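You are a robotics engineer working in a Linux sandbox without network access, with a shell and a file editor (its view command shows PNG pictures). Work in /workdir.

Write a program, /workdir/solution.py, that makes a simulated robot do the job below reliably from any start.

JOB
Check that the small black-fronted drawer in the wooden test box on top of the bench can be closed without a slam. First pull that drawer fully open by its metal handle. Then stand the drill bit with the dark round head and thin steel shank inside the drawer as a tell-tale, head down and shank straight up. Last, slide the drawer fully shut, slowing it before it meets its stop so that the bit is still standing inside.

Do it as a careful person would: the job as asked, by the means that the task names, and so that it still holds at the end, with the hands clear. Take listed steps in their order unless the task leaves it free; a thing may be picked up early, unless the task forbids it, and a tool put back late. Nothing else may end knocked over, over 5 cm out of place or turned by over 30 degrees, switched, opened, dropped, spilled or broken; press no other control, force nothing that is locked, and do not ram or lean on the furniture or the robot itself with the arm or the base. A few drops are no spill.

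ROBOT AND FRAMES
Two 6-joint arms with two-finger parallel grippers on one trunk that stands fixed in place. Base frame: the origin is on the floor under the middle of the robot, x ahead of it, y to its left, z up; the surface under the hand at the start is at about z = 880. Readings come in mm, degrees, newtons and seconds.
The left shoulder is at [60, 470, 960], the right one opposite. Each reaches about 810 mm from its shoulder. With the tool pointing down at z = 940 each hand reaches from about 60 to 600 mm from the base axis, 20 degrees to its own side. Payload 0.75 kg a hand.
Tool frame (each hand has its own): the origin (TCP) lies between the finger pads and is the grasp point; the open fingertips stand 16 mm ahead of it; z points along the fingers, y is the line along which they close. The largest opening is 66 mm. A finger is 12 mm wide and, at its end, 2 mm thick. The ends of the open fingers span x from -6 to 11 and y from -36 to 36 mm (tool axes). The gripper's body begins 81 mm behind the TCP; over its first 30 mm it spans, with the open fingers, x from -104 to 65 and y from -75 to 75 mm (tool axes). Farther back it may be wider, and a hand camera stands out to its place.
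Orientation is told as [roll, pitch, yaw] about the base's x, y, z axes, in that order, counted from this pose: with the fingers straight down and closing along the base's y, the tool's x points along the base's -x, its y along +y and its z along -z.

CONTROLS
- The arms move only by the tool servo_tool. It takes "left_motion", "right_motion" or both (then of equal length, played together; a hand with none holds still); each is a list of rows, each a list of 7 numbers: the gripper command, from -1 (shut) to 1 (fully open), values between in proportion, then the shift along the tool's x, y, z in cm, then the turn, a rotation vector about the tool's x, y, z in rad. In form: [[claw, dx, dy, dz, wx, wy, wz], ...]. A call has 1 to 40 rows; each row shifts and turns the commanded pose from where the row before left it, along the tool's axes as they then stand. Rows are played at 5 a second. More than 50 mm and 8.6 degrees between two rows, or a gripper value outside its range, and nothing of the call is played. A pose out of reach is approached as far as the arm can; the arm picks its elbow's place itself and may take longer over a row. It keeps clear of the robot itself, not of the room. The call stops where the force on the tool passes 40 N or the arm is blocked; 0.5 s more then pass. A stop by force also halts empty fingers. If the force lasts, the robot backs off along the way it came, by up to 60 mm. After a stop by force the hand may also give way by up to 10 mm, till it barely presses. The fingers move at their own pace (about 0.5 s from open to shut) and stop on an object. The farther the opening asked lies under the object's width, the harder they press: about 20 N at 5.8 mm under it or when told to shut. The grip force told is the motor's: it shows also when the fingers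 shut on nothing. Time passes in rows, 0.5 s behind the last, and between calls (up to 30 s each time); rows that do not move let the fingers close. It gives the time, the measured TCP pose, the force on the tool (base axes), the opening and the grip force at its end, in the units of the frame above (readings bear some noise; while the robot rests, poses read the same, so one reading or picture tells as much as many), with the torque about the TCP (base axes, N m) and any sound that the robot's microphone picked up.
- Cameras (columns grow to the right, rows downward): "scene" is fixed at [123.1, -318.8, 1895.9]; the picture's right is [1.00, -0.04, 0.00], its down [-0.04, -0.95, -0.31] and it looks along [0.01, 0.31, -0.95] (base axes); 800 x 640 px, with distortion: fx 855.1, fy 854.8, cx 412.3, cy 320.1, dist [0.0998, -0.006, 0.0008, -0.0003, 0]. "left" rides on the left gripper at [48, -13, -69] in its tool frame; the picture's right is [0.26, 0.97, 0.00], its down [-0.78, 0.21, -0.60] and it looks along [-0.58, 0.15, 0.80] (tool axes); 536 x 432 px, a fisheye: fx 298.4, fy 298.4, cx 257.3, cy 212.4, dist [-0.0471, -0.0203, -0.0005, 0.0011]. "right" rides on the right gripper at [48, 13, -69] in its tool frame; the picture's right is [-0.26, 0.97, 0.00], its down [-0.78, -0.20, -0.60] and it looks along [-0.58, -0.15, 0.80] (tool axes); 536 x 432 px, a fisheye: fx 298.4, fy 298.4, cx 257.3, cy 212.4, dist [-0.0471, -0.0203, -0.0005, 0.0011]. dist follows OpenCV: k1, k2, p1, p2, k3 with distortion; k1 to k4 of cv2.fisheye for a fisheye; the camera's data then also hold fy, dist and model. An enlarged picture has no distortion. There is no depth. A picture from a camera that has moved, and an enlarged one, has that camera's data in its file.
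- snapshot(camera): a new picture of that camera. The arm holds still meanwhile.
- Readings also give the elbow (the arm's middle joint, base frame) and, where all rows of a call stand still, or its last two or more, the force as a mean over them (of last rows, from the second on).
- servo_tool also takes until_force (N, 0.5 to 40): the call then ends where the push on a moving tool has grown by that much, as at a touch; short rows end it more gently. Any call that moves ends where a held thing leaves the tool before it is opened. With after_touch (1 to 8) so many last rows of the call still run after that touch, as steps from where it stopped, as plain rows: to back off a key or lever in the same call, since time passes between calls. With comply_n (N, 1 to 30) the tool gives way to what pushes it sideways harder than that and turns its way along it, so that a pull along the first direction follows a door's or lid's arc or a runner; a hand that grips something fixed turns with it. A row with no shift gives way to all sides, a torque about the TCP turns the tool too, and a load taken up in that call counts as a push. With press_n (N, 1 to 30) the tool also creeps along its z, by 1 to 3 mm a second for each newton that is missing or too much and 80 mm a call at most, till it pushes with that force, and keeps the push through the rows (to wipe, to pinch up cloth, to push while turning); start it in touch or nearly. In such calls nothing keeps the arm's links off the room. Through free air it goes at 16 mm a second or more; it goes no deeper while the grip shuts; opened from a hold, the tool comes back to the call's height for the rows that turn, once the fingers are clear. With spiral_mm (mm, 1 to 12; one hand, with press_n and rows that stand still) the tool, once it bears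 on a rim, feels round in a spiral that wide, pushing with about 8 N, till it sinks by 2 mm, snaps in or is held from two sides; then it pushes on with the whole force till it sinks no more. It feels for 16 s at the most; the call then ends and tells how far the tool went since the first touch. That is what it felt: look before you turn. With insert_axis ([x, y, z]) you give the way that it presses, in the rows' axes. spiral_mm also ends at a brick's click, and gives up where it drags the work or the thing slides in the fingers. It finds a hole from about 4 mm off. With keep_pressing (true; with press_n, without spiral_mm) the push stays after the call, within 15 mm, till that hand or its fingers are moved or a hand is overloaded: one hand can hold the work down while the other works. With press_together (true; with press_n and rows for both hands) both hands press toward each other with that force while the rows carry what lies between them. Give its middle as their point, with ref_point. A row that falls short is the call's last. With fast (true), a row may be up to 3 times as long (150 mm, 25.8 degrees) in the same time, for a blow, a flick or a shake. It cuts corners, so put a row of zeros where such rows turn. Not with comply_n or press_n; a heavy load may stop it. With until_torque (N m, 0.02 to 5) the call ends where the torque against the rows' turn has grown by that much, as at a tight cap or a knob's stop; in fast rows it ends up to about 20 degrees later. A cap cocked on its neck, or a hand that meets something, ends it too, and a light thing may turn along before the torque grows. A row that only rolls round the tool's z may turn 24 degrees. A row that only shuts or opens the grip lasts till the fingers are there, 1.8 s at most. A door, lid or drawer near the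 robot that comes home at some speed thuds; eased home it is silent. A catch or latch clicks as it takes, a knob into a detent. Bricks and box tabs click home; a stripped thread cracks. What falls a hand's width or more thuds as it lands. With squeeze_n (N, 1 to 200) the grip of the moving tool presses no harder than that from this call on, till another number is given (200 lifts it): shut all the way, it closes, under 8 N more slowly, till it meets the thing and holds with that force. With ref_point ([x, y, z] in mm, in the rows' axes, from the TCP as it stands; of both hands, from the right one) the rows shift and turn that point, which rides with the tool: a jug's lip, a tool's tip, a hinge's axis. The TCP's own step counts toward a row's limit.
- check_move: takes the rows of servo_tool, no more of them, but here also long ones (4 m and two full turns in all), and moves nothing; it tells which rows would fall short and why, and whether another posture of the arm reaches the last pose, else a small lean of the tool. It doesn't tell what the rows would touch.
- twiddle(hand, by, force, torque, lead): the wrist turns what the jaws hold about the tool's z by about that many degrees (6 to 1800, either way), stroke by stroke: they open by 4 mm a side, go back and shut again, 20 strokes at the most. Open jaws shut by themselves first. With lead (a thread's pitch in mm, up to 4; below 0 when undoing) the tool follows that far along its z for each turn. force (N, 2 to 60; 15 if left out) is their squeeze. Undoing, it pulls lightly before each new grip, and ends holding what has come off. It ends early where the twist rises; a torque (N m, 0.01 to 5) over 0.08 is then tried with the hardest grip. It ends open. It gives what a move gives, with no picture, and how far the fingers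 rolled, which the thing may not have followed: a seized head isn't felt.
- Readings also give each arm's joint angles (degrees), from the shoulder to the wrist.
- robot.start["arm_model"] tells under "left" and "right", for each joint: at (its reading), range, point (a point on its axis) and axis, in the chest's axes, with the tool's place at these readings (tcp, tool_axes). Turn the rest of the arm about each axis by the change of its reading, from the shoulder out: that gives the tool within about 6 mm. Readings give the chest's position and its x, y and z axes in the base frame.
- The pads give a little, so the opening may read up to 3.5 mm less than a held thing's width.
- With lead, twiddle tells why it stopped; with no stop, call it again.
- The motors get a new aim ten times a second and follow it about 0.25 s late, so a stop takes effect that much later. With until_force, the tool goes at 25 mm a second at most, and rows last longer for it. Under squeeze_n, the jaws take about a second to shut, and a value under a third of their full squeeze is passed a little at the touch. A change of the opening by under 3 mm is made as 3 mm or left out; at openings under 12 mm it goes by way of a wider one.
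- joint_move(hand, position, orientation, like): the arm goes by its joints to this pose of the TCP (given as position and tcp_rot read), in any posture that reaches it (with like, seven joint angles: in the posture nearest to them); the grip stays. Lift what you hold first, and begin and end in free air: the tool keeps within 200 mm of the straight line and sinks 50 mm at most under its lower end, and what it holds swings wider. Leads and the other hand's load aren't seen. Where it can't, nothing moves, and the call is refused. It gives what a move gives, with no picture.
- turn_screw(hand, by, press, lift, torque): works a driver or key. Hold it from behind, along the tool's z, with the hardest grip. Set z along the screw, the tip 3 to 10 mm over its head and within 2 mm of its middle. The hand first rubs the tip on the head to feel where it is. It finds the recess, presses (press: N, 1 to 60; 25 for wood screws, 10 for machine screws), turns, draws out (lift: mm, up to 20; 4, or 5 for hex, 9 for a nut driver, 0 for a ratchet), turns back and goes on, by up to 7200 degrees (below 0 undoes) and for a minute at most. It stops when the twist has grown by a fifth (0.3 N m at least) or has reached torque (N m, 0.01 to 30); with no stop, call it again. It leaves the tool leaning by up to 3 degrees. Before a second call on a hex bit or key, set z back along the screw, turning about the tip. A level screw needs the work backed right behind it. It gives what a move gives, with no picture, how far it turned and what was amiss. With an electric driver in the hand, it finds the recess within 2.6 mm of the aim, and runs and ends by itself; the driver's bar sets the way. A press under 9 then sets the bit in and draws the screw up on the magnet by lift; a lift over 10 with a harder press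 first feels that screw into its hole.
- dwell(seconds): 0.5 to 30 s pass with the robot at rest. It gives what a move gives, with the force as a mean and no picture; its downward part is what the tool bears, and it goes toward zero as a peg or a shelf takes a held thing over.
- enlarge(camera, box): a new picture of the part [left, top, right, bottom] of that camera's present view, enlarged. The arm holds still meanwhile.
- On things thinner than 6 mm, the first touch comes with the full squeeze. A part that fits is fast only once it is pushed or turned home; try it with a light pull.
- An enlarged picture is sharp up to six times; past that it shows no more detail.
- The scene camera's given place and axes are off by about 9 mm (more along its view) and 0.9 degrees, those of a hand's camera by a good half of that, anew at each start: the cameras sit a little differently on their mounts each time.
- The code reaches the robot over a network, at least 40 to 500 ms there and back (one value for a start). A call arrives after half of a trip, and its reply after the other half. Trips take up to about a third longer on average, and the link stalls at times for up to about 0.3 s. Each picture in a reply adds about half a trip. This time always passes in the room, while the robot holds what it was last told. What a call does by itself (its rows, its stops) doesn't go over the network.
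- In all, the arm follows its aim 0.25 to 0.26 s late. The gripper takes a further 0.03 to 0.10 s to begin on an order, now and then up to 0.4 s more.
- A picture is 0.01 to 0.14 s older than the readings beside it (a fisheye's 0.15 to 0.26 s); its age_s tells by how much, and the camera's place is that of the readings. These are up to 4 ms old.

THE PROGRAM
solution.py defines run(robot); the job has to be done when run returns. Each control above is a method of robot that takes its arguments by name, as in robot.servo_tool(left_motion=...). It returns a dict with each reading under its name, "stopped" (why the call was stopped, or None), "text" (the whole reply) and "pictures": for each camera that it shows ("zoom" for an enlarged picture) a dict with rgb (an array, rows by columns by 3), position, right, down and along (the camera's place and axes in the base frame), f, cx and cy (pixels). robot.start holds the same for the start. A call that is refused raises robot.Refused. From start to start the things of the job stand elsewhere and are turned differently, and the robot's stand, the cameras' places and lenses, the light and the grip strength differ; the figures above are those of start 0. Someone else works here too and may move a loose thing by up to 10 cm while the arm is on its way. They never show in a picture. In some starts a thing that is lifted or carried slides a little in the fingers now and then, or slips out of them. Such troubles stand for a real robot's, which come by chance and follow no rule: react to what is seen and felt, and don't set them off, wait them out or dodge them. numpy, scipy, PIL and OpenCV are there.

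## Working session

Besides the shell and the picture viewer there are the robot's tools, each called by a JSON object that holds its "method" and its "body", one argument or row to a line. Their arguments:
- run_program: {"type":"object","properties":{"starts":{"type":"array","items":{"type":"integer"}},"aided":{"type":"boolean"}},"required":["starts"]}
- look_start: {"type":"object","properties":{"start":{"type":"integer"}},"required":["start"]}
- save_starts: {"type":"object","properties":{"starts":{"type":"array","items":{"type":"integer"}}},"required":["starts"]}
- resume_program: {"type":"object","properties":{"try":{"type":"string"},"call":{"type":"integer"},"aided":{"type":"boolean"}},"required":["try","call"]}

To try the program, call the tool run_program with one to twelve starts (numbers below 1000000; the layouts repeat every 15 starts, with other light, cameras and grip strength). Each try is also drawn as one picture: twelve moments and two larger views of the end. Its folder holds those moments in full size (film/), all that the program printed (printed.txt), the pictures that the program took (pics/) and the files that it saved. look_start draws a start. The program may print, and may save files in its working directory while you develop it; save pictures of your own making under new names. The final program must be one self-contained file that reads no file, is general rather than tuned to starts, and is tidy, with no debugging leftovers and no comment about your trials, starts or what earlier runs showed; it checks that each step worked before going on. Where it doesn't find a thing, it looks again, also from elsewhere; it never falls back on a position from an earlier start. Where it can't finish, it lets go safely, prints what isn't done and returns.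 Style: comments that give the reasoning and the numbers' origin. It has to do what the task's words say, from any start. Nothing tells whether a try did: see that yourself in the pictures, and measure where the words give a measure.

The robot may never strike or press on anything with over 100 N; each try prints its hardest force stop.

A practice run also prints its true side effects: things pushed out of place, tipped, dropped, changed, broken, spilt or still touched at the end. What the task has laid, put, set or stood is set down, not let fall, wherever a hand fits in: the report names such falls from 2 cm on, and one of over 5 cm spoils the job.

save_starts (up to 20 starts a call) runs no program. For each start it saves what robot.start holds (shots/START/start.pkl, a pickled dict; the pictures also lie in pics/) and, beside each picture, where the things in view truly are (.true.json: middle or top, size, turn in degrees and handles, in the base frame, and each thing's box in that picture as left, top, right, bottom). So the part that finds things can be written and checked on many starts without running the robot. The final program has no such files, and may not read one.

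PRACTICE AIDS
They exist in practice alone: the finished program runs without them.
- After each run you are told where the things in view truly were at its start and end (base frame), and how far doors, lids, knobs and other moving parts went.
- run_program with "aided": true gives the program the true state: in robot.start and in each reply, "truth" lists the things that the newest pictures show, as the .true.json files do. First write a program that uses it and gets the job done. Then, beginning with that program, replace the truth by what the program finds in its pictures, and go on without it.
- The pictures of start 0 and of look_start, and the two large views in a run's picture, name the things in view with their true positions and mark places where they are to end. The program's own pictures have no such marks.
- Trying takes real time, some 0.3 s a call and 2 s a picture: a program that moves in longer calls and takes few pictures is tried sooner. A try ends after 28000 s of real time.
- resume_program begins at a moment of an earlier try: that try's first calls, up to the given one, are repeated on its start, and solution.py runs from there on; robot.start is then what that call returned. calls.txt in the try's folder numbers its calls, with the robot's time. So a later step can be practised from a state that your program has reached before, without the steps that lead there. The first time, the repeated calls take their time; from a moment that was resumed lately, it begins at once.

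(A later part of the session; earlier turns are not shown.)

View /workdir/view/lefts.png

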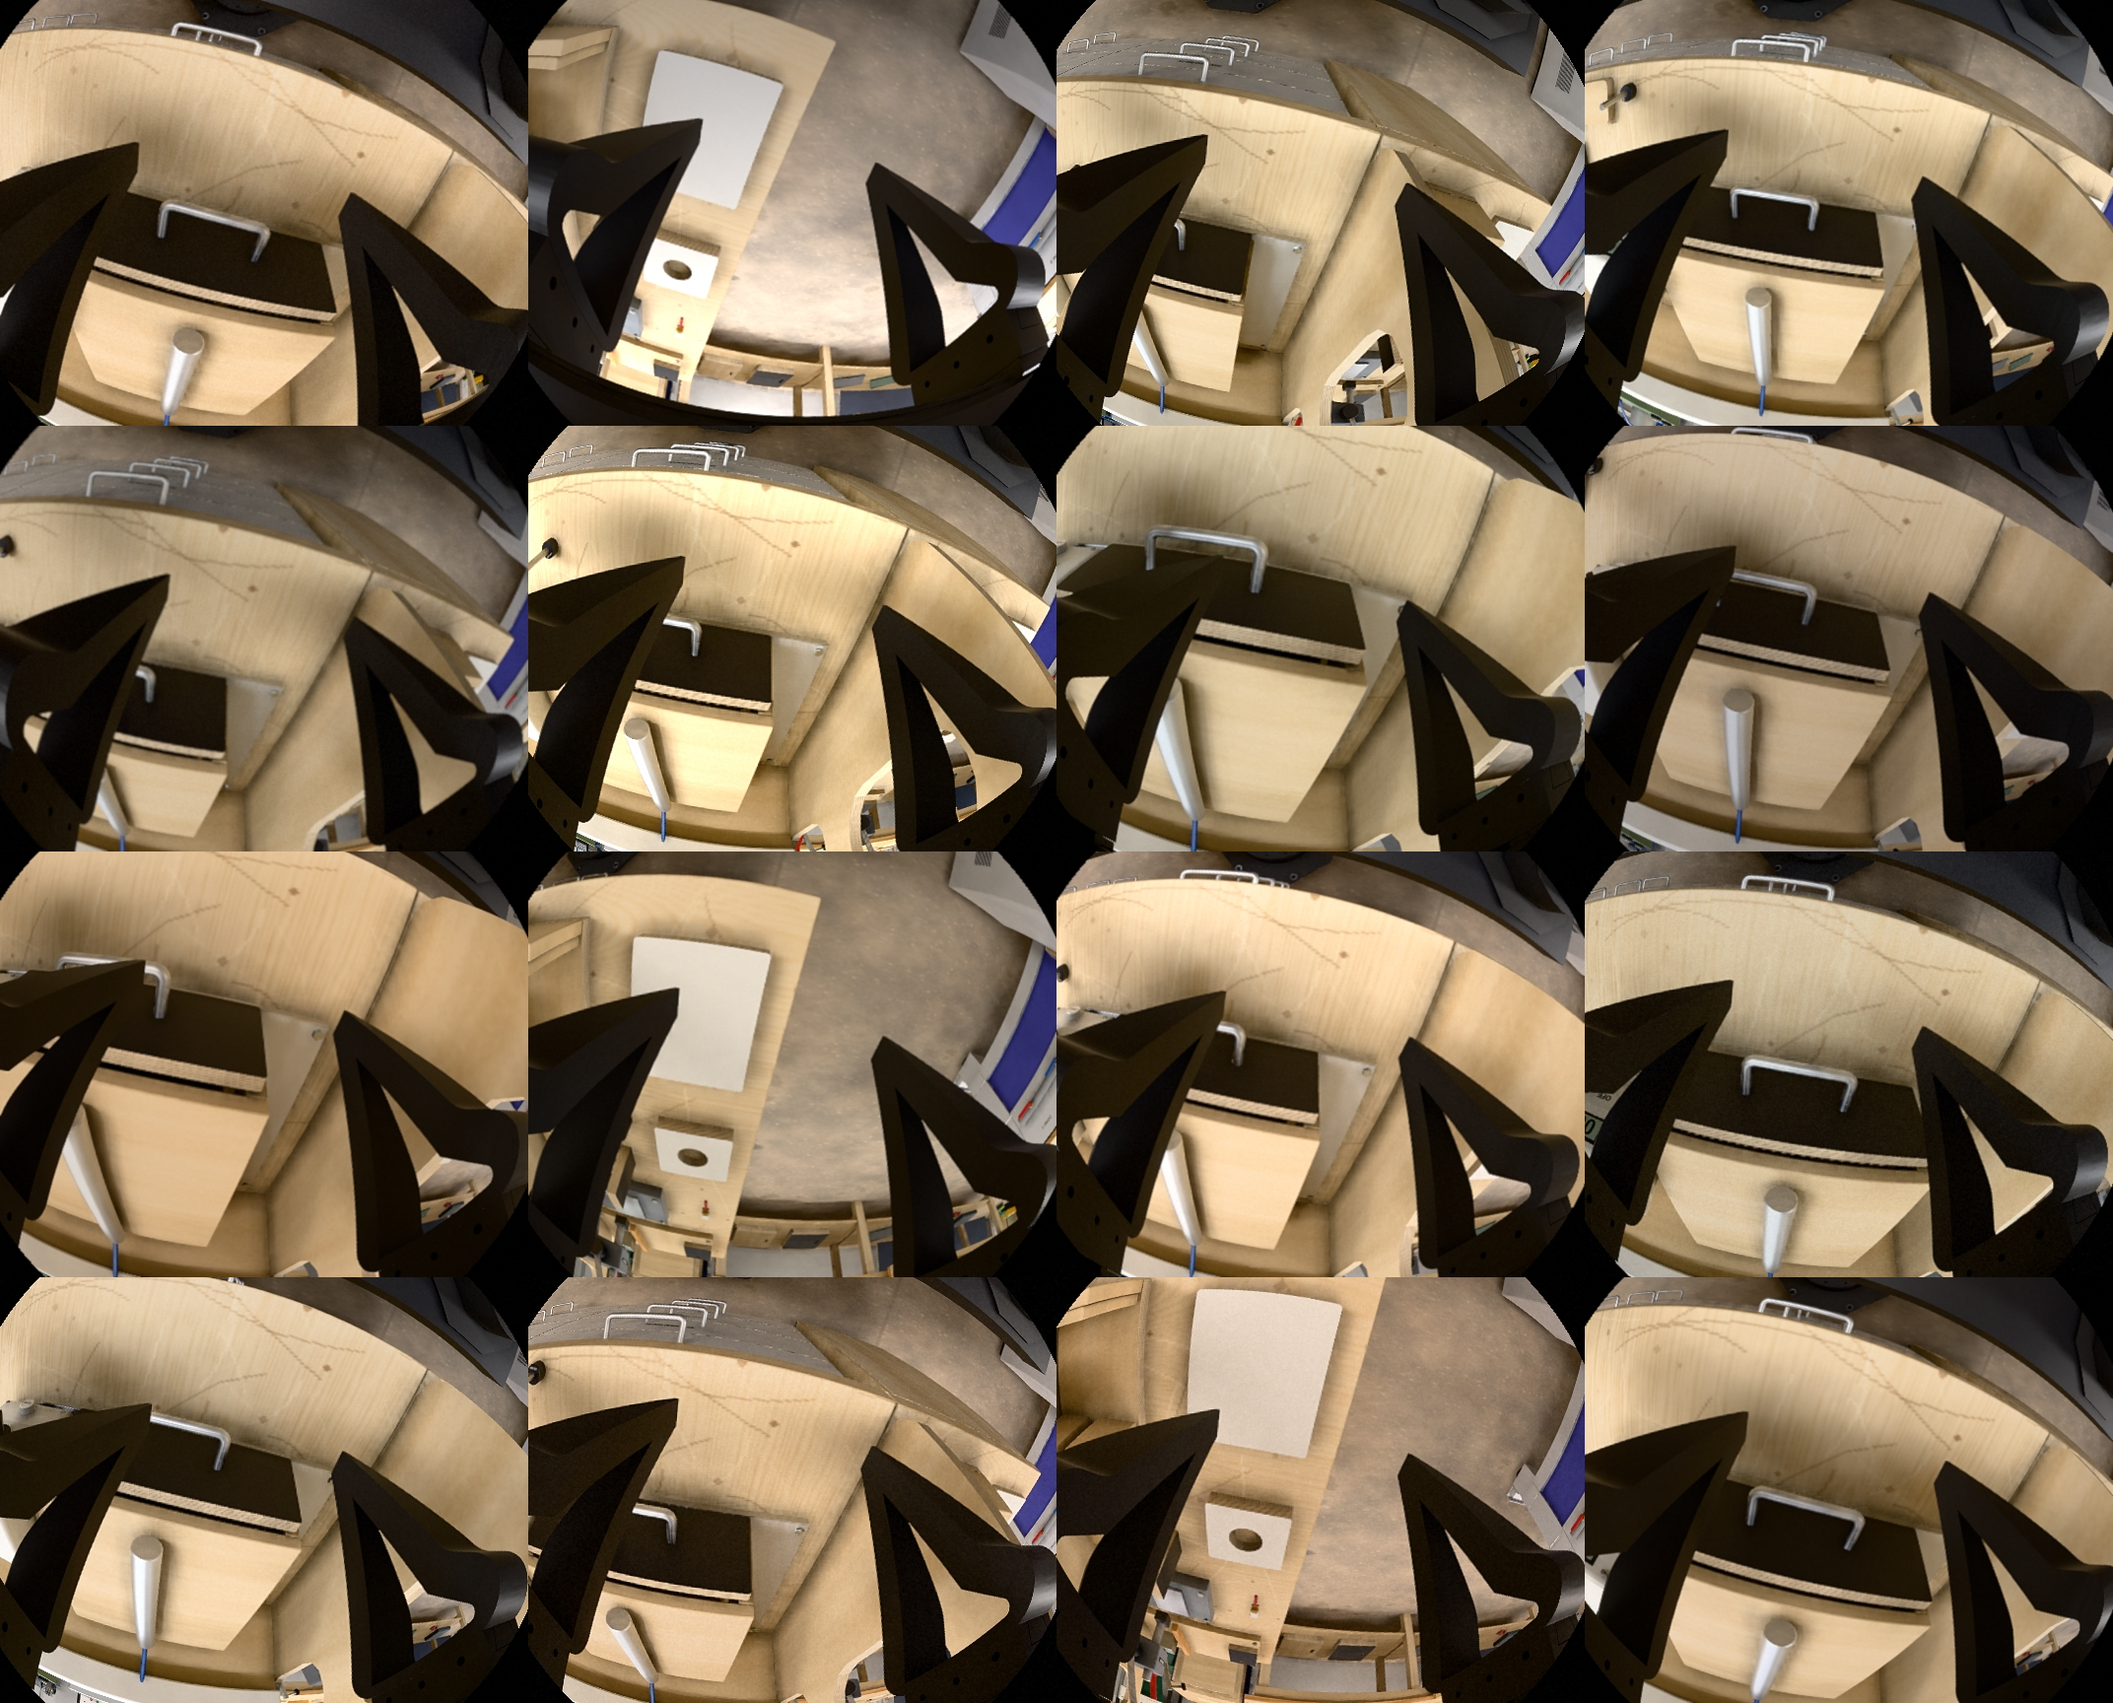

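View /workdir/view/rights.png

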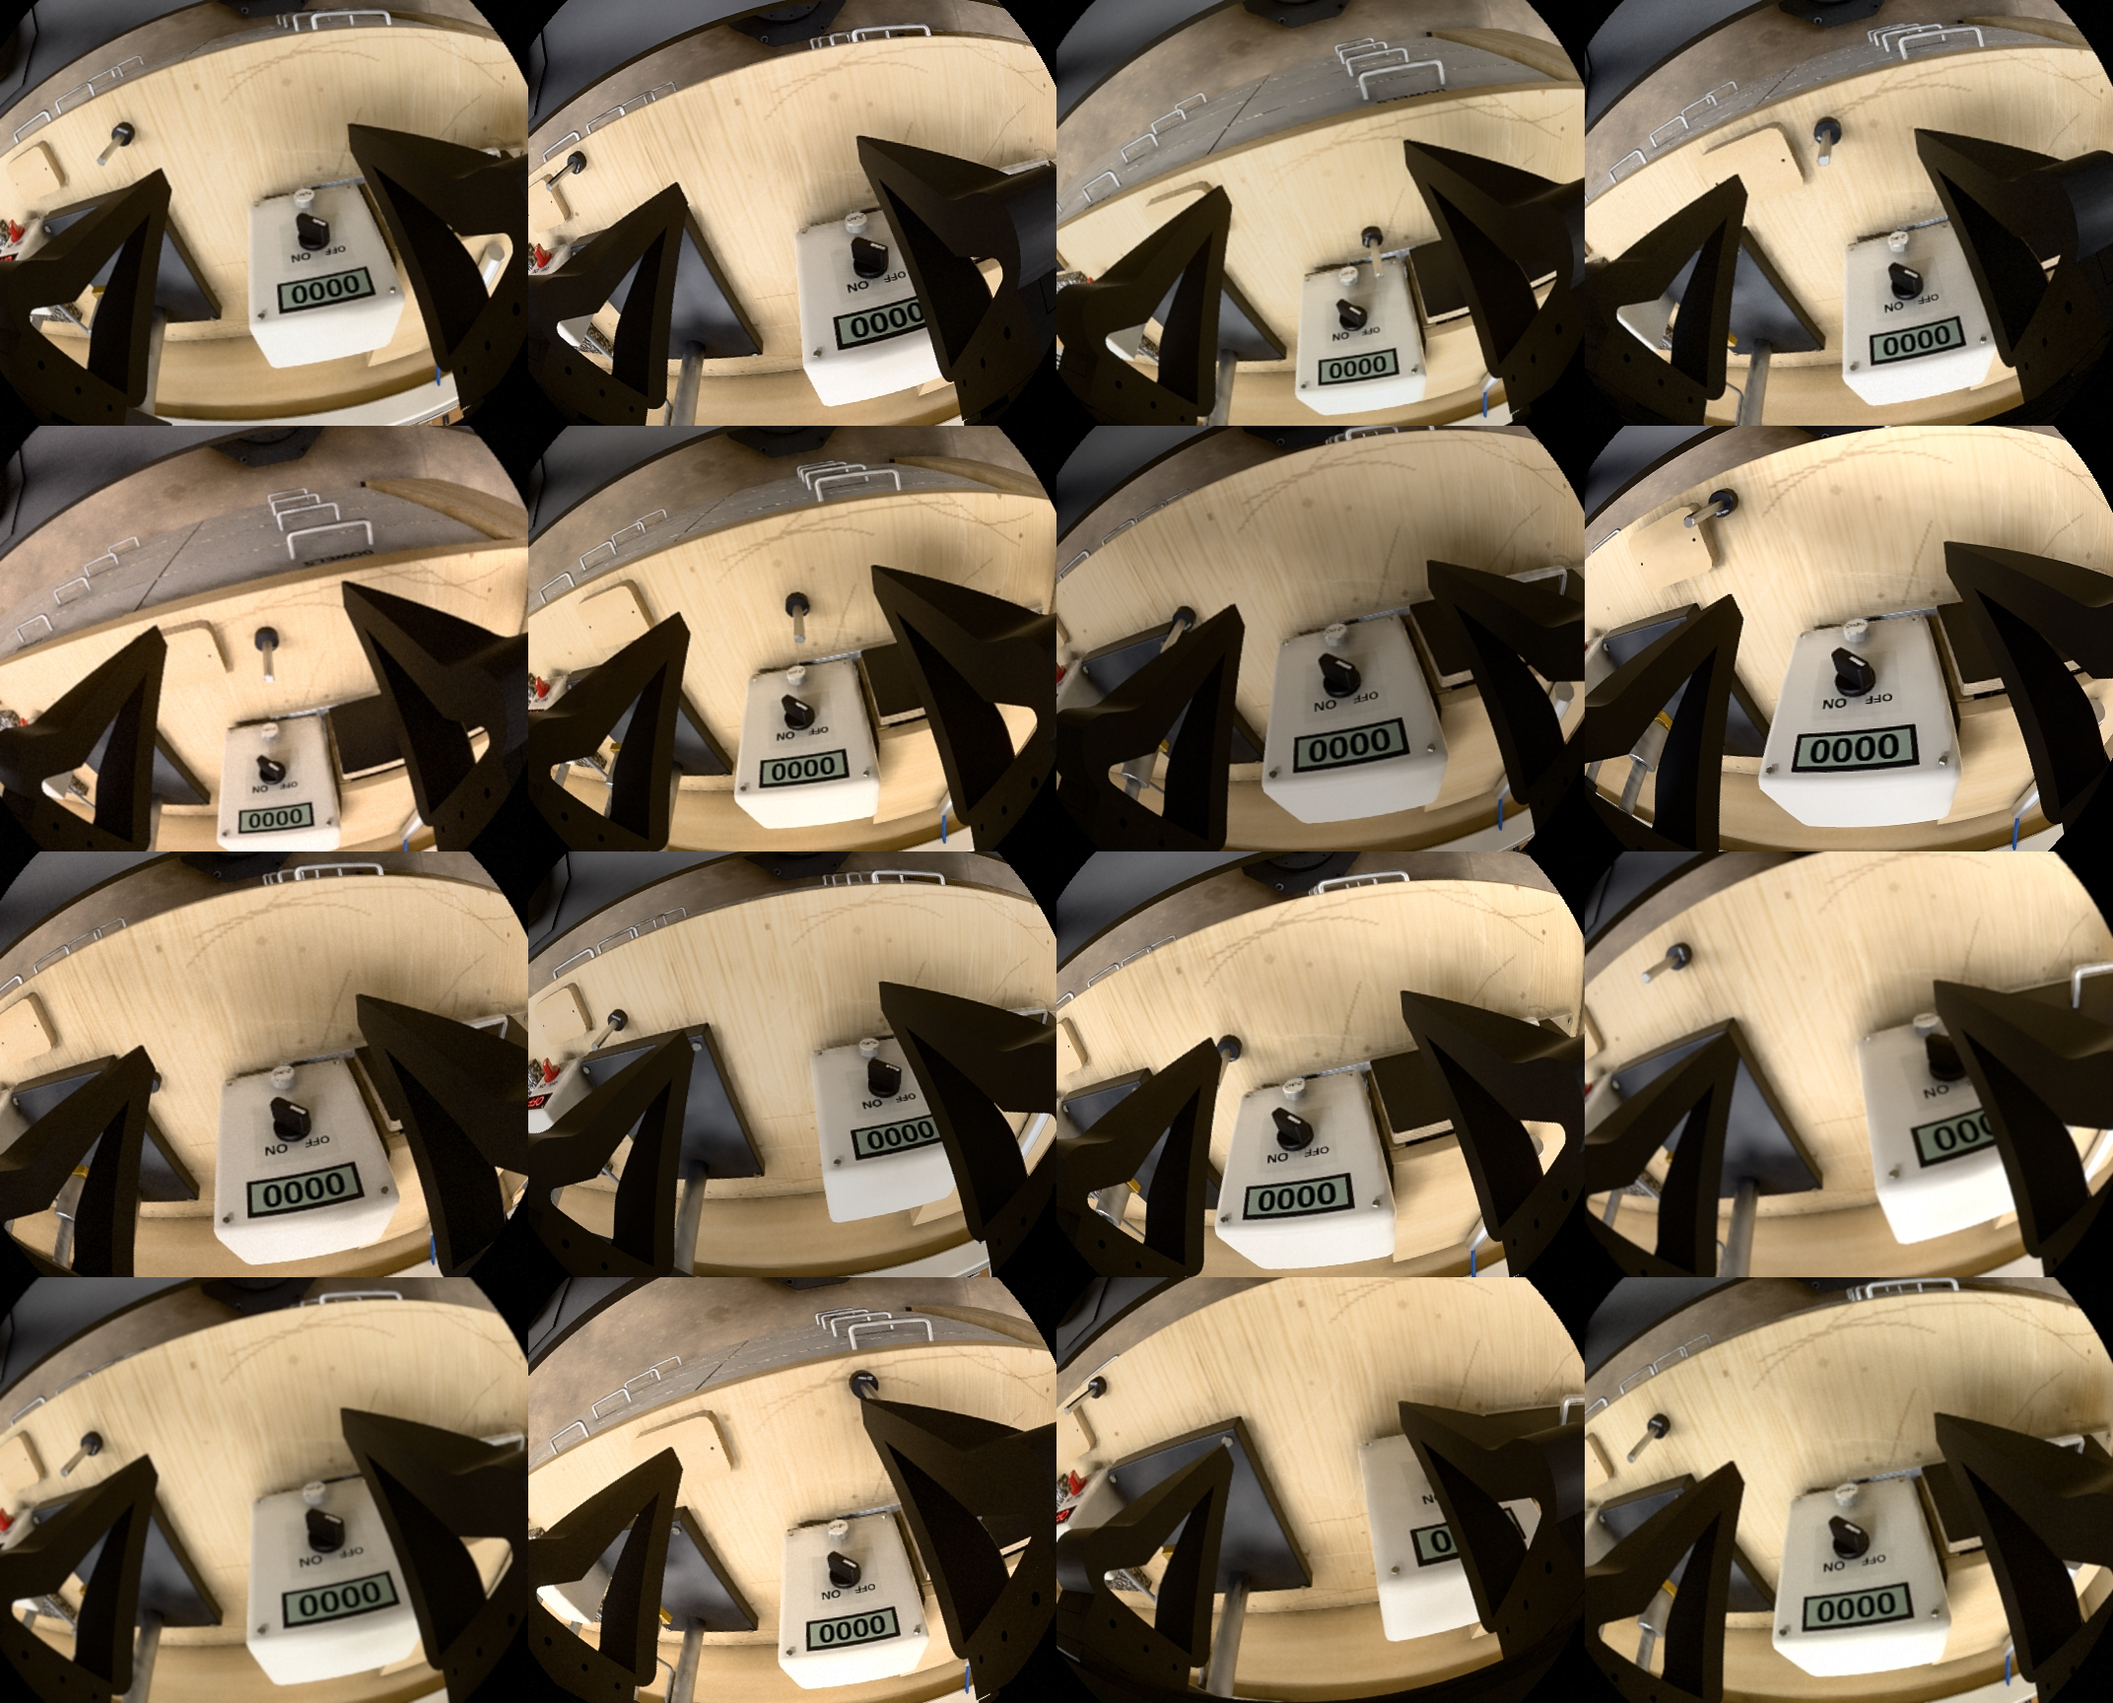

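View /workdir/view/a.png

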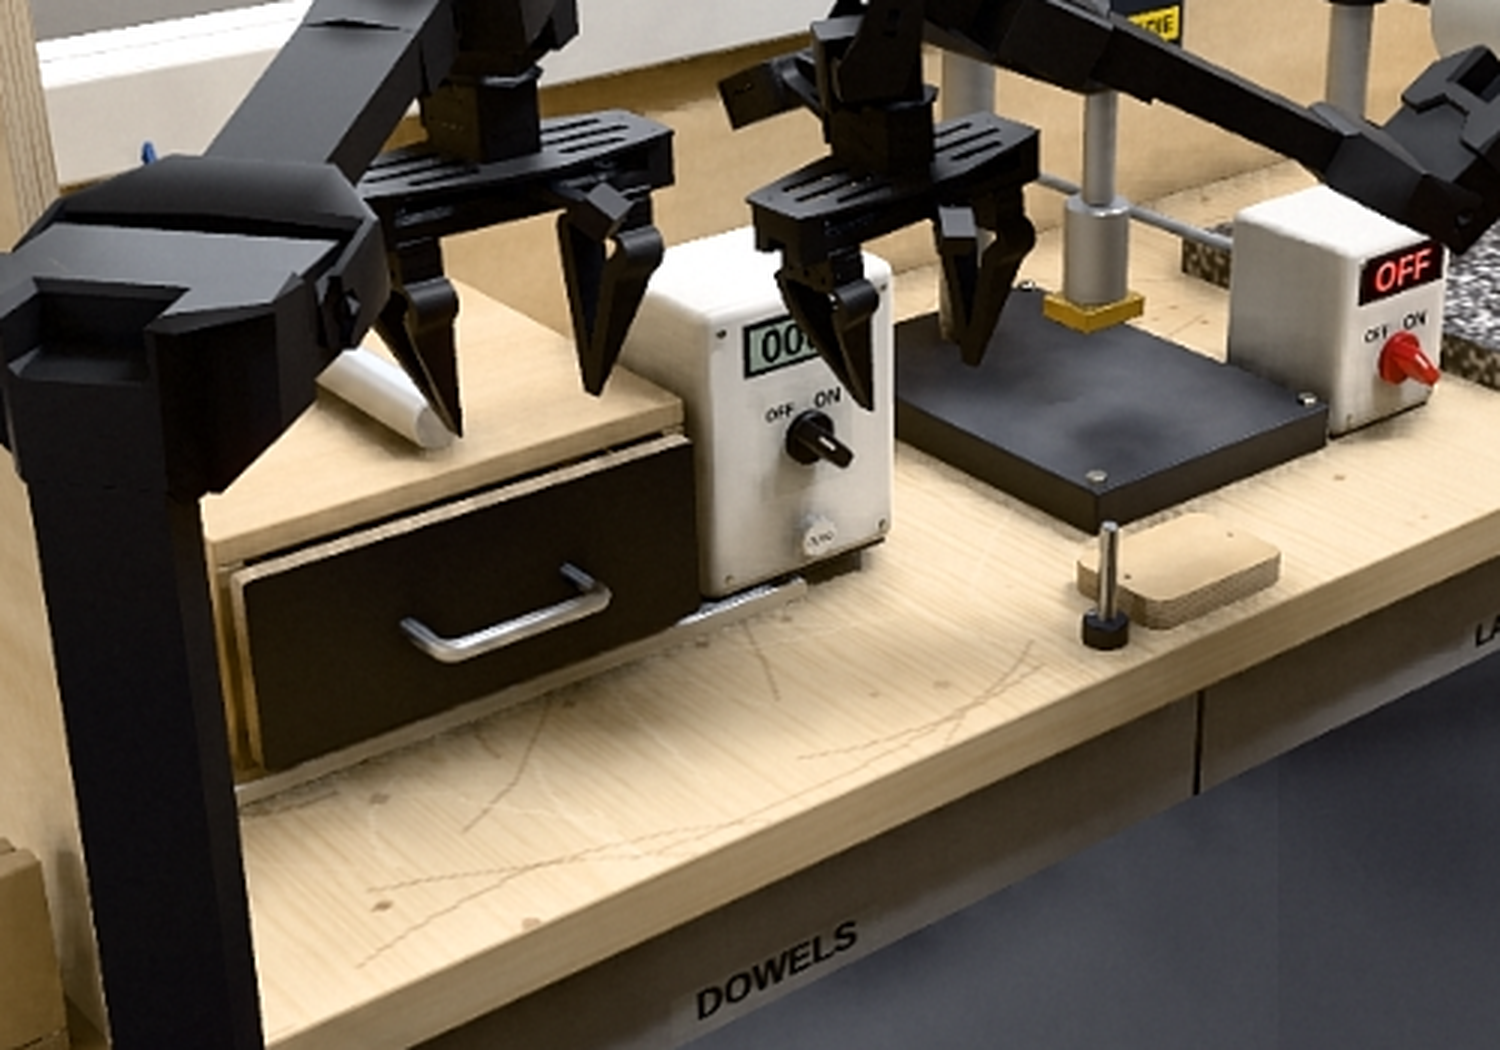

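```bash
mkdir -p /workdir/dev; cd /workdir; cat > dev/base.py <<'EOF'
import numpy as np, cv2, pickle
from scipy.spatial.transform import Rotation as Rot
R0=np.diag([-1.,1,-1])
def rpy2R(r): return Rot.from_euler('xyz',r,degrees=True).as_matrix()@R0
def R2rpy(R): return Rot.from_matrix(R@R0).as_euler('xyz',degrees=True)
def pose(r,h): return np.array(r[h+'_position'],float), rpy2R(r[h+'_tcp_rot'])
def tilted(yaw,tilt): # fingers lean toward heading yaw, closing horizontally
    return Rot.from_euler('ZY',[yaw,-tilt],degrees=True).as_matrix()@R0
def rows_between(p0,Ra,p1,Rb,claw,step=30,turn=6):
    w=Rot.from_matrix(Ra.T@Rb).as_rotvec()
    n=int(max(1,np.ceil(np.linalg.norm(p1-p0)/step),np.ceil(np.degrees(np.linalg.norm(w))/turn)))
    out=[];R=Ra
    for i in range(n):
        out.append([claw,*(R.T@(p1-p0)/n/10),*(w/n)]); R=R@Rot.from_rotvec(w/n).as_matrix()
    return [[float(v) for v in r] for r in out]
class Arm:
    def __init__(s,robot,h):
        s.robot=robot;s.h=h;s.r=robot.start;s.p,s.R=pose(s.r,h);s.claw=1.
    def show(s,tag=''):
        p,R=pose(s.r,s.h); r=s.r;h=s.h
        print(tag,h,'t',r['time_s'],'p',p,'err',np.round(p-s.p,1),'rerr',np.round(Rot.from_matrix(R@s.R.T).as_rotvec(degrees=True),1),'F',r[h+'_contact_force'],'gap',r[h+'_finger_gap'],r[h+'_grip_force'],r['stopped'], [k for k in r if 'sound' in k and r[k]], list(r.get('pictures',{})))
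    def go(s,p=None,R=None,claw=None,step=30,turn=6,tag='',**kw):
        p=s.p if p is None else np.array(p,float); R=s.R if R is None else R
        if claw is not None: s.claw=claw
        rows=rows_between(s.p,s.R,p,R,s.claw,step,turn)
        for i in range(0,len(rows),40):
            s.r=s.robot.servo_tool(**{s.h+'_motion':rows[i:i+40]},**kw)
        s.p,s.R=p,R; s.show(tag); return s.r
EOF
cat > dev/p1.py <<'EOF'
def run(robot):
    T={t['name']:t for t in robot.start['truth']} if isinstance(robot.start['truth'],list) else robot.start['truth']
    print(T.keys())
    H=np.array(T['test drawer']['handles'][0])
    L=Arm(robot,'left');Rr=Arm(robot,'right')
    for i in range(3): r=L.go(tag='zero')
    print(r['text']); print([k for k in r])
    Rr.go([250,-250,1100],tag='park')
    # tool leaning 40 deg toward +x, closing in the x-z plane
    Rg=tilted(0,40)@Rot.from_euler('z',90,degrees=True).as_matrix()
    Rg2=tilted(0,40)@Rot.from_euler('z',-90,degrees=True).as_matrix()
    print(Rg,Rg2)
    for Rx in (Rg,Rg2):
        rows=rows_between(L.p,L.R,H-100*Rx[:,2],Rx,1)+rows_between(H-100*Rx[:,2],Rx,H,Rx,1)+rows_between(H,Rx,H-[230,0,0],Rx,1)
        print(robot.check_move(left_motion=rows)['text'])
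    L.go(H-110*Rg[:,2],Rg,tag='pre'); print(L.r['left_joint angles'])
    robot.snapshot(camera='left')
    for i in range(2): L.go(tag='zero')
    L.go(H-60*Rg[:,2],Rg,tag='pre2')
    robot.snapshot(camera='left');robot.snapshot(camera='scene')
    e=pose(L.r,'left')[0]-L.p
    L.go(H-30*Rg[:,2]-e,Rg,claw=0.1,tag='pre3')
    robot.snapshot(camera='left')
    L.go(H-e,Rg,step=8,tag='at')
    robot.snapshot(camera='left')
    L.go(claw=-1,tag='grip')
    robot.snapshot(camera='left')
    for i in range(10):
        L.go(L.p-[20,0,0],step=5,tag='pull')
    for i in range(10):
        r=L.go(L.p-[5,0,0],step=2,tag='pull')
        r=robot.snapshot(camera='scene') if i%3==0 else r
        print([t['now'] for t in r.get('truth',[]) if t['name']=='test drawer'])
        if r['stopped']: break
    print(L.r['text'])
    robot.snapshot(camera='left')
    r=robot.snapshot(camera='scene')
    b=[t['box'] for t in r['truth'] if t['name']=='test drawer'][0]
    robot.enlarge(camera='scene',box=[b[0]-30,b[1]-30,b[2]+60,b[3]+30])
EOF
cat dev/base.py dev/p1.py > solution.py
```

```text
(no output)
```

{"method": "run_program", "body": {
  "starts": [7],
  "aided": true
}}

```text
start 7: the program crashed; ended at 52 s after 45 calls; force stops 0; side effects: runner tester drawer is still touched; picture: runs/003_start7/film.png
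truly, at the start (base frame, mm): test drawer middle [523.0, 160.0, 937.0], slid to 0.0 (shut 0.0, open 220.0); 26 mm cup bit middle [267.0, -131.0, 914.0], turned 87.0 degrees; runner tester switch middle [397.0, -40.0, 978.0], turned to -0.0 degrees (shut 0.0, open 90.0); runner tester zero button middle [403.0, -40.0, 920.0], slid to -0.0 (shut 0.0, open 5.0); blank plaque middle [289.0, -208.0, 889.0], turned -90.0 degrees; branding press ram middle [469.0, -310.0, 1043.0], slid to -0.0 (shut 0.0, open 44.0); grooved carcass middle [370.0, 502.0, 927.0], turned 180.0 degrees; dowels drawer middle [444.0, 94.0, 716.0], slid to 0.0 (shut 0.0, open 336.0); branding press lever middle [473.0, -365.0, 1280.0], turned to -0.0 degrees (shut 0.0, open 80.0)
truly, at the end (base frame, mm): test drawer middle [303.0, 160.0, 937.0], slid to 220.0 (shut 0.0, open 220.0); 26 mm cup bit middle [267.0, -131.0, 914.0], turned 87.0 degrees; test drawer tray top [319.0, 160.0, 919.0], turned -90.0 degrees; blank plaque middle [289.0, -208.0, 889.0], turned -90.0 degrees; branding press ram middle [469.0, -310.0, 1043.0], slid to -0.0 (shut 0.0, open 44.0); die heater switch middle [347.0, -465.0, 928.0], turned to -0.0 degrees (shut 0.0, open 90.0); runner tester switch middle [397.0, -40.0, 978.0], turned to -0.0 degrees (shut 0.0, open 90.0); branding press lever middle [473.0, -365.0, 1280.0], turned to -0.0 degrees (shut 0.0, open 80.0); dowels drawer middle [444.0, 94.0, 716.0], slid to 0.0 (shut 0.0, open 336.0); grooved carcass middle [370.0, 502.0, 927.0], turned 180.0 degrees; batch sample middle [284.0, -630.0, 889.0], turned -90.0 degrees
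truly, parts that move: test drawer slides from 0 (shut) to 220 (open) mm: 0 at the start, 0 to 220 on the way, 220 at the end; runner tester switch turns from 0 (shut) to 90 (open) degrees: -0 at the start, -0 to -0 on the way, -0 at the end; runner tester zero button slides from 0 (shut) to 5 (open) mm: -0 at the start, -0 to -0 on the way, -0 at the end; branding press ram slides from 0 (shut) to 44 (open) mm: -0 at the start, -0 to -0 on the way, -0 at the end; dowels drawer slides from 0 (shut) to 336 (open) mm: 0 at the start, 0 to 0 on the way, 0 at the end; branding press lever turns from 0 (shut) to 80 (open) degrees: -0 at the start, -0 to -0 on the way, -0 at the end; die heater switch turns from 0 (shut) to 90 (open) degrees: -0 at the start, -0 to -0 on the way, -0 at the end
] gap 5.9 19.9 None [] []
pull left t 37.1 p [174.7 159.  946.5] err [ 8.2 -1.6  4.6] rerr [-0.3 -1.4  0.1] F [5.4, 0.1, 4.0] gap 5.9 19.9 None [] []
[195.4]
pull left t 38.9 p [168.9 159.  946.6] err [ 7.4 -1.6  4.7] rerr [-0.3 -1.3  0. ] F [5.6, 2.8, 2.7] gap 5.9 19.9 None [] []
[200.9]
pull left t 40.3 p [162.5 159.  946.6] err [ 6.  -1.6  4.7] rerr [-0.4 -1.2  0. ] F [5.4, 3.3, 3.5] gap 5.9 20.0 None [] []
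[207.2]
pull left t 41.7 p [158.1 159.  946.4] err [ 6.6 -1.6  4.5] rerr [-0.5 -1.2 -0.1] F [5.8, 0.7, 3.0] gap 5.9 20.0 None [] []
[211.9]
pull left t 43.5 p [152.6 159.1 946.8] err [ 6.1 -1.5  4.9] rerr [-0.6 -1.1 -0.2] F [5.6, 5.9, 2.4] gap 5.9 19.6 None [] []
[217.0]
pull left t 44.9 p [149.5 159.  946.5] err [ 8.  -1.6  4.6] rerr [-0.6 -1.1 -0.2] F [10.4, 3.1, -0.2] gap 5.9 20.2 None [] []
[220.0]
pull left t 46.2 p [149.3 159.1 946.6] err [12.8 -1.5  4.7] rerr [-0.5 -1.5  0.1] F [19.3, -0.7, -0.7] gap 5.9 20.0 None [] []
[220.0]
pull left t 48.1 p [149.2 159.1 946.7] err [17.7 -1.5  4.8] rerr [-0.2 -2.   0.4] F [25.8, 1.0, -0.3] gap 5.9 19.7 None [] []
[220.0]
pull left t 49.5 p [148.3 160.  947.9] err [21.8 -0.6  6. ] rerr [ 0.1 -2.5  0.6] F [31.6, 1.9, 0.7] gap 6.2 19.5 None [] []
[220.0]
pull left t 50.8 p [147.4 160.9 948.9] err [25.9  0.3  7. ] rerr [ 0.3 -3.   0.9] F [33.0, 1.1, 0.2] gap 6.6 19.9 None [] []
[220.0]
time_s: 50.8
left_position: [147.4, 160.9, 948.9]
left_tcp_rot: [43.0, 0.3, -89.1]
left_contact_force: [33.0, 1.1, 0.2]
left_torque: [-0.17, 0.55, -0.46]
left_finger_gap: 6.6
left_grip_force: 19.9
left_joint angles: [98.9, 1.0, 0.0, 122.1, -44.7, 72.6, 29.7]
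left_elbow: [50.0, 405.9, 1259.0]
right_position: [249.5, -251.1, 1101.0]
right_tcp_rot: [-0.1, 0.5, 0.1]
right_contact_force: [2.0, 2.6, 0.3]
right_torque: [0.01, -0.02, 0.0]
right_finger_gap: 65.9
right_grip_force: 0.0
right_joint angles: [48.9, -12.5, 0.0, 95.8, 0.4, 97.2, 48.8]
right_elbow: [56.1, -475.1, 1266.0]
left joints allow a turn about the tool's z of: [200.0, -140.0]
chest position: [0.7, -0.1, 959.9]
chest axes: [[1.0, 0.0, -0.0008], [0.0, 1.0, 0.0002], [0.0008, -0.0002, 1.0]]
Traceback (most recent call last):
  File "solution.py", line 66, in run
    b=[t['box'] for t in r['truth'] if t['name']=='test drawer'][0]
       ~^^^^^^^
KeyError: 'box'
```

```bash
cd /workdir/runs/003_start7; ls . pics film; head -c 5500 printed.txt; head -20 calls.txt | cut -c1-200
```

```text
.:
calls.txt
film
film.png
pics
printed.txt
solution.py

film:
00_0s.png
01_5s.png
02_12s.png
03_20s.png
04_25s.png
05_31s.png
06_37s.png
07_37s.png
08_42s.png
09_51s.png
10_52s.png
11_52s.png

pics:
000_left.json
000_left.png
000_right.json
000_right.png
000_scene.json
000_scene.png
009_left.json
009_left.png
014_left.json
014_left.png
015_scene.json
015_scene.png
017_left.json
017_left.png
019_left.json
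019_left.png
022_left.json
022_left.png
037_scene.json
037_scene.png
041_scene.json
041_scene.png
045_scene.json
045_scene.png
049_scene.json
049_scene.png
050_left.json
050_left.png
051_scene.json
051_scene.png
dict_keys(['test drawer', '26 mm cup bit', 'runner tester switch', 'runner tester zero button', 'blank plaque', 'branding press ram', 'grooved carcass', 'dowels drawer', 'branding press lever'])
zero left t 0.9 p [ 292.   200.7 1115.3] err [0.  0.1 0. ] rerr [ 0.1 -0.  -0. ] F [1.0, 0.2, -0.6] gap 65.9 0.0 None [] []
zero left t 1.9 p [ 292.   200.6 1115.3] err [0. 0. 0.] rerr [ 0.1 -0.  -0. ] F [0.5, -0.3, -0.7] gap 65.9 0.2 None [] []
zero left t 2.9 p [ 292.   200.6 1115.3] err [0. 0. 0.] rerr [ 0.1 -0.  -0. ] F [0.0, 0.7, -0.7] gap 65.9 0.2 None [] []
time_s: 2.9
left_position: [292.0, 200.6, 1115.3]
left_tcp_rot: [0.4, 0.4, -0.1]
left_contact_force: [0.0, 0.7, -0.7]
left_mean force: [0.4, 0.75, -0.43]
left_torque: [-0.15, 0.0, -0.05]
left_finger_gap: 65.9
left_grip_force: 0.2
left_joint angles: [49.2, 0.6, 0.0, 78.7, 0.1, 101.3, 49.1]
left_elbow: [100.9, 423.0, 1259.1]
right_position: [289.9, -8.9, 1062.6]
right_tcp_rot: [-1.0, 0.6, 0.2]
right_contact_force: [8.7, 17.6, 7.7]
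right_mean force: [8.78, 17.26, 8.62]
right_torque: [-0.37, 0.09, 0.01]
right_finger_gap: 65.9
right_grip_force: 0.2
right_joint angles: [63.5, 41.2, 0.0, 26.1, 0.1, 113.9, 63.3]
right_elbow: [167.9, -253.0, 1146.0]
left joints allow a turn about the tool's z of: [220.0, -120.0]
chest position: [0.0, -0.0, 960.0]
chest axes: [[1.0, 0.0, 0.0], [0.0, 1.0, 0.0], [0.0, 0.0, 1.0]]
['stopped', 'text', 'time_s', 'left_position', 'left_tcp_rot', 'left_contact_force', 'left_mean force', 'left_torque', 'left_finger_gap', 'left_grip_force', 'left_joint angles', 'left_elbow', 'right_position', 'right_tcp_rot', 'right_contact_force', 'right_mean force', 'right_torque', 'right_finger_gap', 'right_grip_force', 'right_joint angles', 'right_elbow', "left joints allow a turn about the tool's z of", 'chest position', 'chest axes', 'truth', 'pictures']
park right t 5.5 p [ 252. -247. 1100.] err [2. 3. 0.] rerr [ 0.4  0.1 -0. ] F [8.7, 10.2, 5.7] gap 65.9 0.1 None [] []
[[-1.70096036e-16  7.66044443e-01  6.42787610e-01]
 [ 1.00000000e+00  2.22044605e-16  0.00000000e+00]
 [-1.42727521e-16  6.42787610e-01 -7.66044443e-01]] [[-1.70096036e-16 -7.66044443e-01  6.42787610e-01]
 [-1.00000000e+00  2.22044605e-16  0.00000000e+00]
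 [-1.42727521e-16 -6.42787610e-01 -7.66044443e-01]]
every row is in reach
left hand would fall short: row 20, 22, 23, 24, 25, 26, 27, 28, 29 (row 20: joint 6 at its end (1 is at the shoulder); short by 18.0 mm and 1.0 degrees; another posture of the arm reaches the last pose)
pre left t 10.2 p [ 297.6  159.6 1026.2] err [ 0.3 -0.4 -6.1] rerr [0.7 0.4 0.9] F [5.0, -13.3, 1.1] gap 65.9 0.2 None [] []
[70.7, -2.8, 0.0, 108.7, -41.4, 66.7, -4.3]
zero left t 11.6 p [ 297.8  159.7 1025.8] err [ 0.5 -0.3 -6.5] rerr [0.9 0.2 0.5] F [4.4, -12.2, 0.9] gap 65.9 0.0 None [] []
zero left t 12.6 p [ 297.8  159.7 1025.8] err [ 0.5 -0.3 -6.5] rerr [0.9 0.2 0.5] F [4.1, -11.0, 1.5] gap 65.9 0.0 None [] []
pre2 left t 13.7 p [ 325.9  159.4 1000.1] err [-3.5 -0.6  6.1] rerr [-0.5 -0.3 -0.1] F [-0.3, -1.7, 5.7] gap 65.9 0.0 None [] []
pre3 left t 15.8 p [349.8 159.3 971.5] err [-2.4 -1.3  6.7] rerr [-0.5 -0.4 -0.1] F [-1.0, -2.5, 5.9] gap 35.9 0.0 None [] []
at left t 17.7 p [369.6 159.2 946.6] err [-1.9 -1.4  4.7] rerr [-0.4 -0.3 -0.1] F [-1.9, -0.2, 5.0] gap 35.9 0.0 None [] []
grip left t 19.5 p [370.5 159.5 946.4] err [-1.  -1.1  4.5] rerr [-0.3 -0.5 -0.2] F [-0.6, -2.5, 7.1] gap 5.9 19.7 None [] []
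pull left t 21.5 p [357.5 159.4 946.4] err [ 6.  -1.2  4.5] rerr [-0.2 -1.  -0.2] F [10.2, -9.8, 5.3] gap 5.9 19.6 None [] []
pull left t 23.1 p [338.9 159.3 946.5] err [ 7.4 -1.3  4.6] rerr [-0.1 -1.  -0.1] F [10.3, -8.5, 6.0] gap 5.9 20.2 None [] []
pull left t 24.7 p [318.6 159.  946.4] err [ 7.1 -1.6  4.5] rerr [-0.2 -1.1 -0.1] F [8.6, -9.7, 5.7] gap 5.9 20.2 None [] []
pull left t 26.2 p [298.2 159.3 946.4] err [ 6.7 -1.3  4.5] rerr [-0.2 -1.2 -0.2] F [8.3, -10.6, 5.1] gap 5.9 20.2 None [] []
pull left t 27.8 p [278.  159.2 946.2] err [ 6.5 -1.4  4.3] rerr [-0.2 -1.2 -0.1] F [8.5, -10.4, 3.3] gap 5.9 20.3 None [] []
pull left t 29.4 p [259.5 159.  946.3] err [ 8.  -1.6  4.4] rerr [-0.1 -1.4  0. ] F [7.5, -9.6, 5.0] gap 5.9 19.4 None [] []
pull left t 31.0 p [239.2 159.  946.7] err [ 7.7 -1.6  4.8] rerr [-0.2 -1.5  0. ] F [7.2, -9.8, 4.5] gap 5.9 20.2 None [] []
pull left t 32.6 p [219.5 159.  946.6] err [ 8.  -1.6  4.7] rerr [-0.2 -1.5  0.1] F [5.5, -9.2, 5.7] gap 5.9 19.7 None [] []
pull left t 34.2 p [200.8 158.8 946.4] err [ 9.3 -1.8  4.5] rerr [-0.2 -1.6  0.1] F [5.8, -6.3, 6.6] gap 5.9 19.7 None [] []
pull left t 35.7 p [180.7 158.8 946.5] err [ 9.2 -1.8  4.6] rerr [-0.2 -1.5  0.1] F [4.4, -2.5, 4.9] gap 5.9 19.9 None [] []
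pull left t 37.1 p [174.7 159.  946.5] err [ 8.2 -1.6  4.6] rerr [-0.3 -1.4  0.1] F [5.4, 0.1, 4.0] gap 5.9 19.9 None [] []
[195.4]
pull left t 38.9 p [168.9 159.  946.6] err [ 7.4 -1.6  4.7] rerr [-0.3 -1.3  0. ] F [5.6, 2.8, 2.7] gap 5.9 19.9 None [] []
[200.9]
pull left t 40.3 p [162.5 159.  946.6] err [ 6.  -1.6  4.7] rerr [-0.4 -1.2  0. ] F [5.4, 3.3, 3.5] gap 5.9 20.0 None [] []
[207.2]
pull left t 41.7 p [158.1 159.  946.4] err [ 6.6 -1.6  4.5] rerr [-0.5 -1.2 -0.1] F [5.8, 0.7, 3.0] gap 5.9 20.0 None [] []
[211.9]
pull left t 43.5 p [152.6 159.1 946.8] err [ 6.1 -1.5  4.9] rerr [-0.6 -1.1 -0.2] F [5.6, 5.9, 2.4] gap 5.9 19.6 None [] []
[217.0]
pull left t 44.9 p [149.5 159.  946.5] err [ 8.  -1.6  4.6] rerr [-0.6 -1.1 -0.2] F [10.4, 3.1, -0.2] gap 5.9 20.2 None [] []
[220.0]
pull left t 46.2 p [149.3 159.1 941 0.9 s servo_tool
2 1.9 s servo_tool
3 2.9 s servo_tool
4 5.5 s servo_tool
5 5.7 s check_move
6 6.0 s check_move
7 10.2 s servo_tool
8 10.4 s snapshot
9 11.6 s servo_tool
10 12.6 s servo_tool
11 13.7 s servo_tool
12 14.0 s snapshot
13 14.4 s snapshot
14 15.8 s servo_tool
15 16.0 s snapshot
16 17.7 s servo_tool
17 18.0 s snapshot
18 19.5 s servo_tool
19 19.8 s snapshot
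20 21.5 s servo_tool
```

View /workdir/runs/003_start7/film.png

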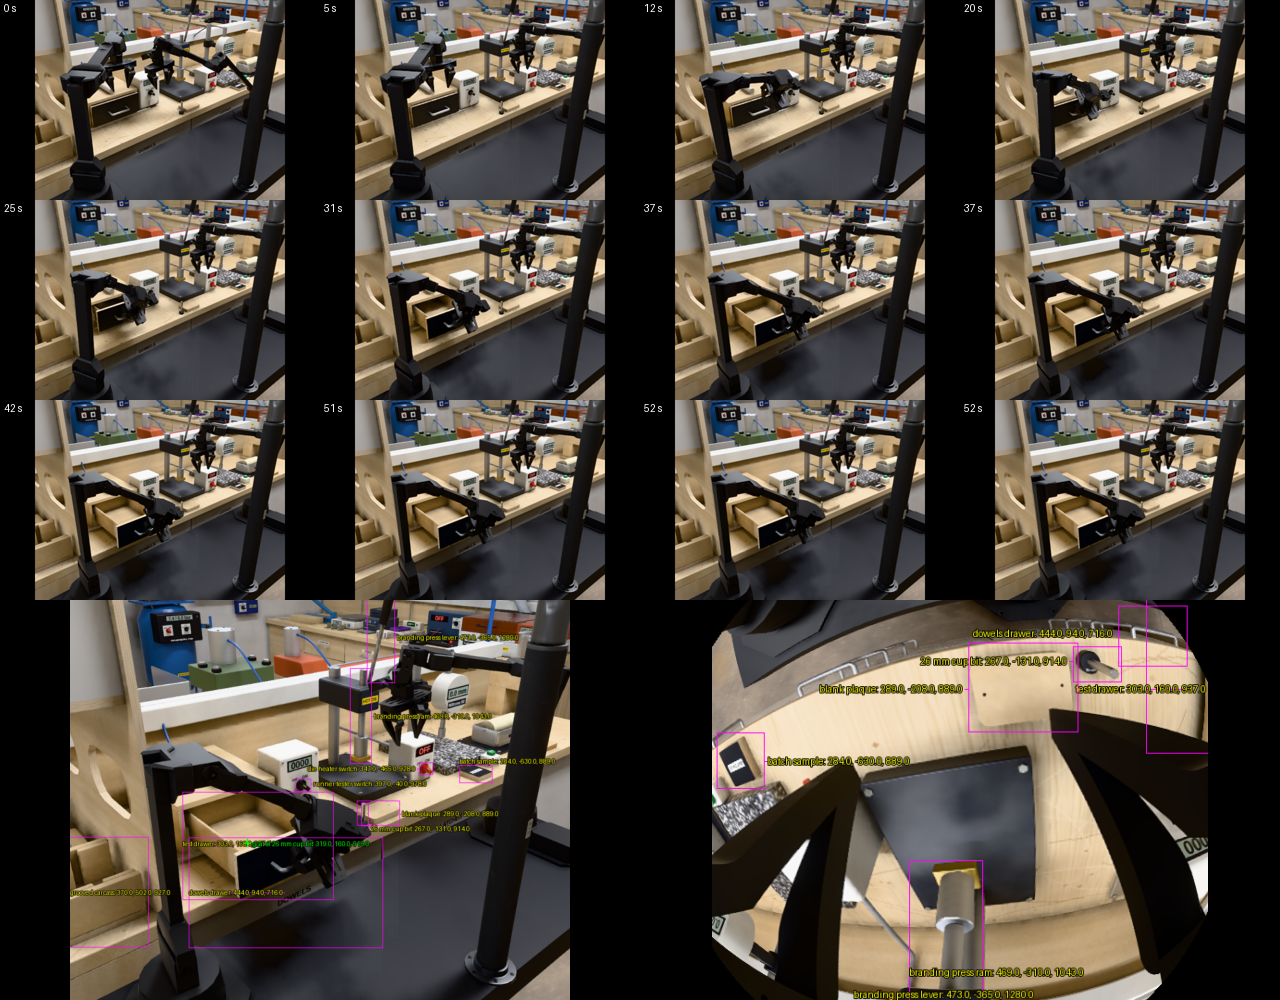

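```bash
cd /workdir; python3 -c "
from PIL import Image
d='runs/003_start7/pics/'
im=Image.new('RGB',(536*3,432*2))
for i,n in enumerate(['009','014','017','019','022','050']):
    im.paste(Image.open(d+n+'_left.png'),((i%3)*536,(i//3)*432))
im.save('view/a.png')
Image.open(d+'051_scene.png').crop((130,250,480,500)).resize((1120,800),Image.LANCZOS).save('view/b.png')
"
```

```text
(no output)
```

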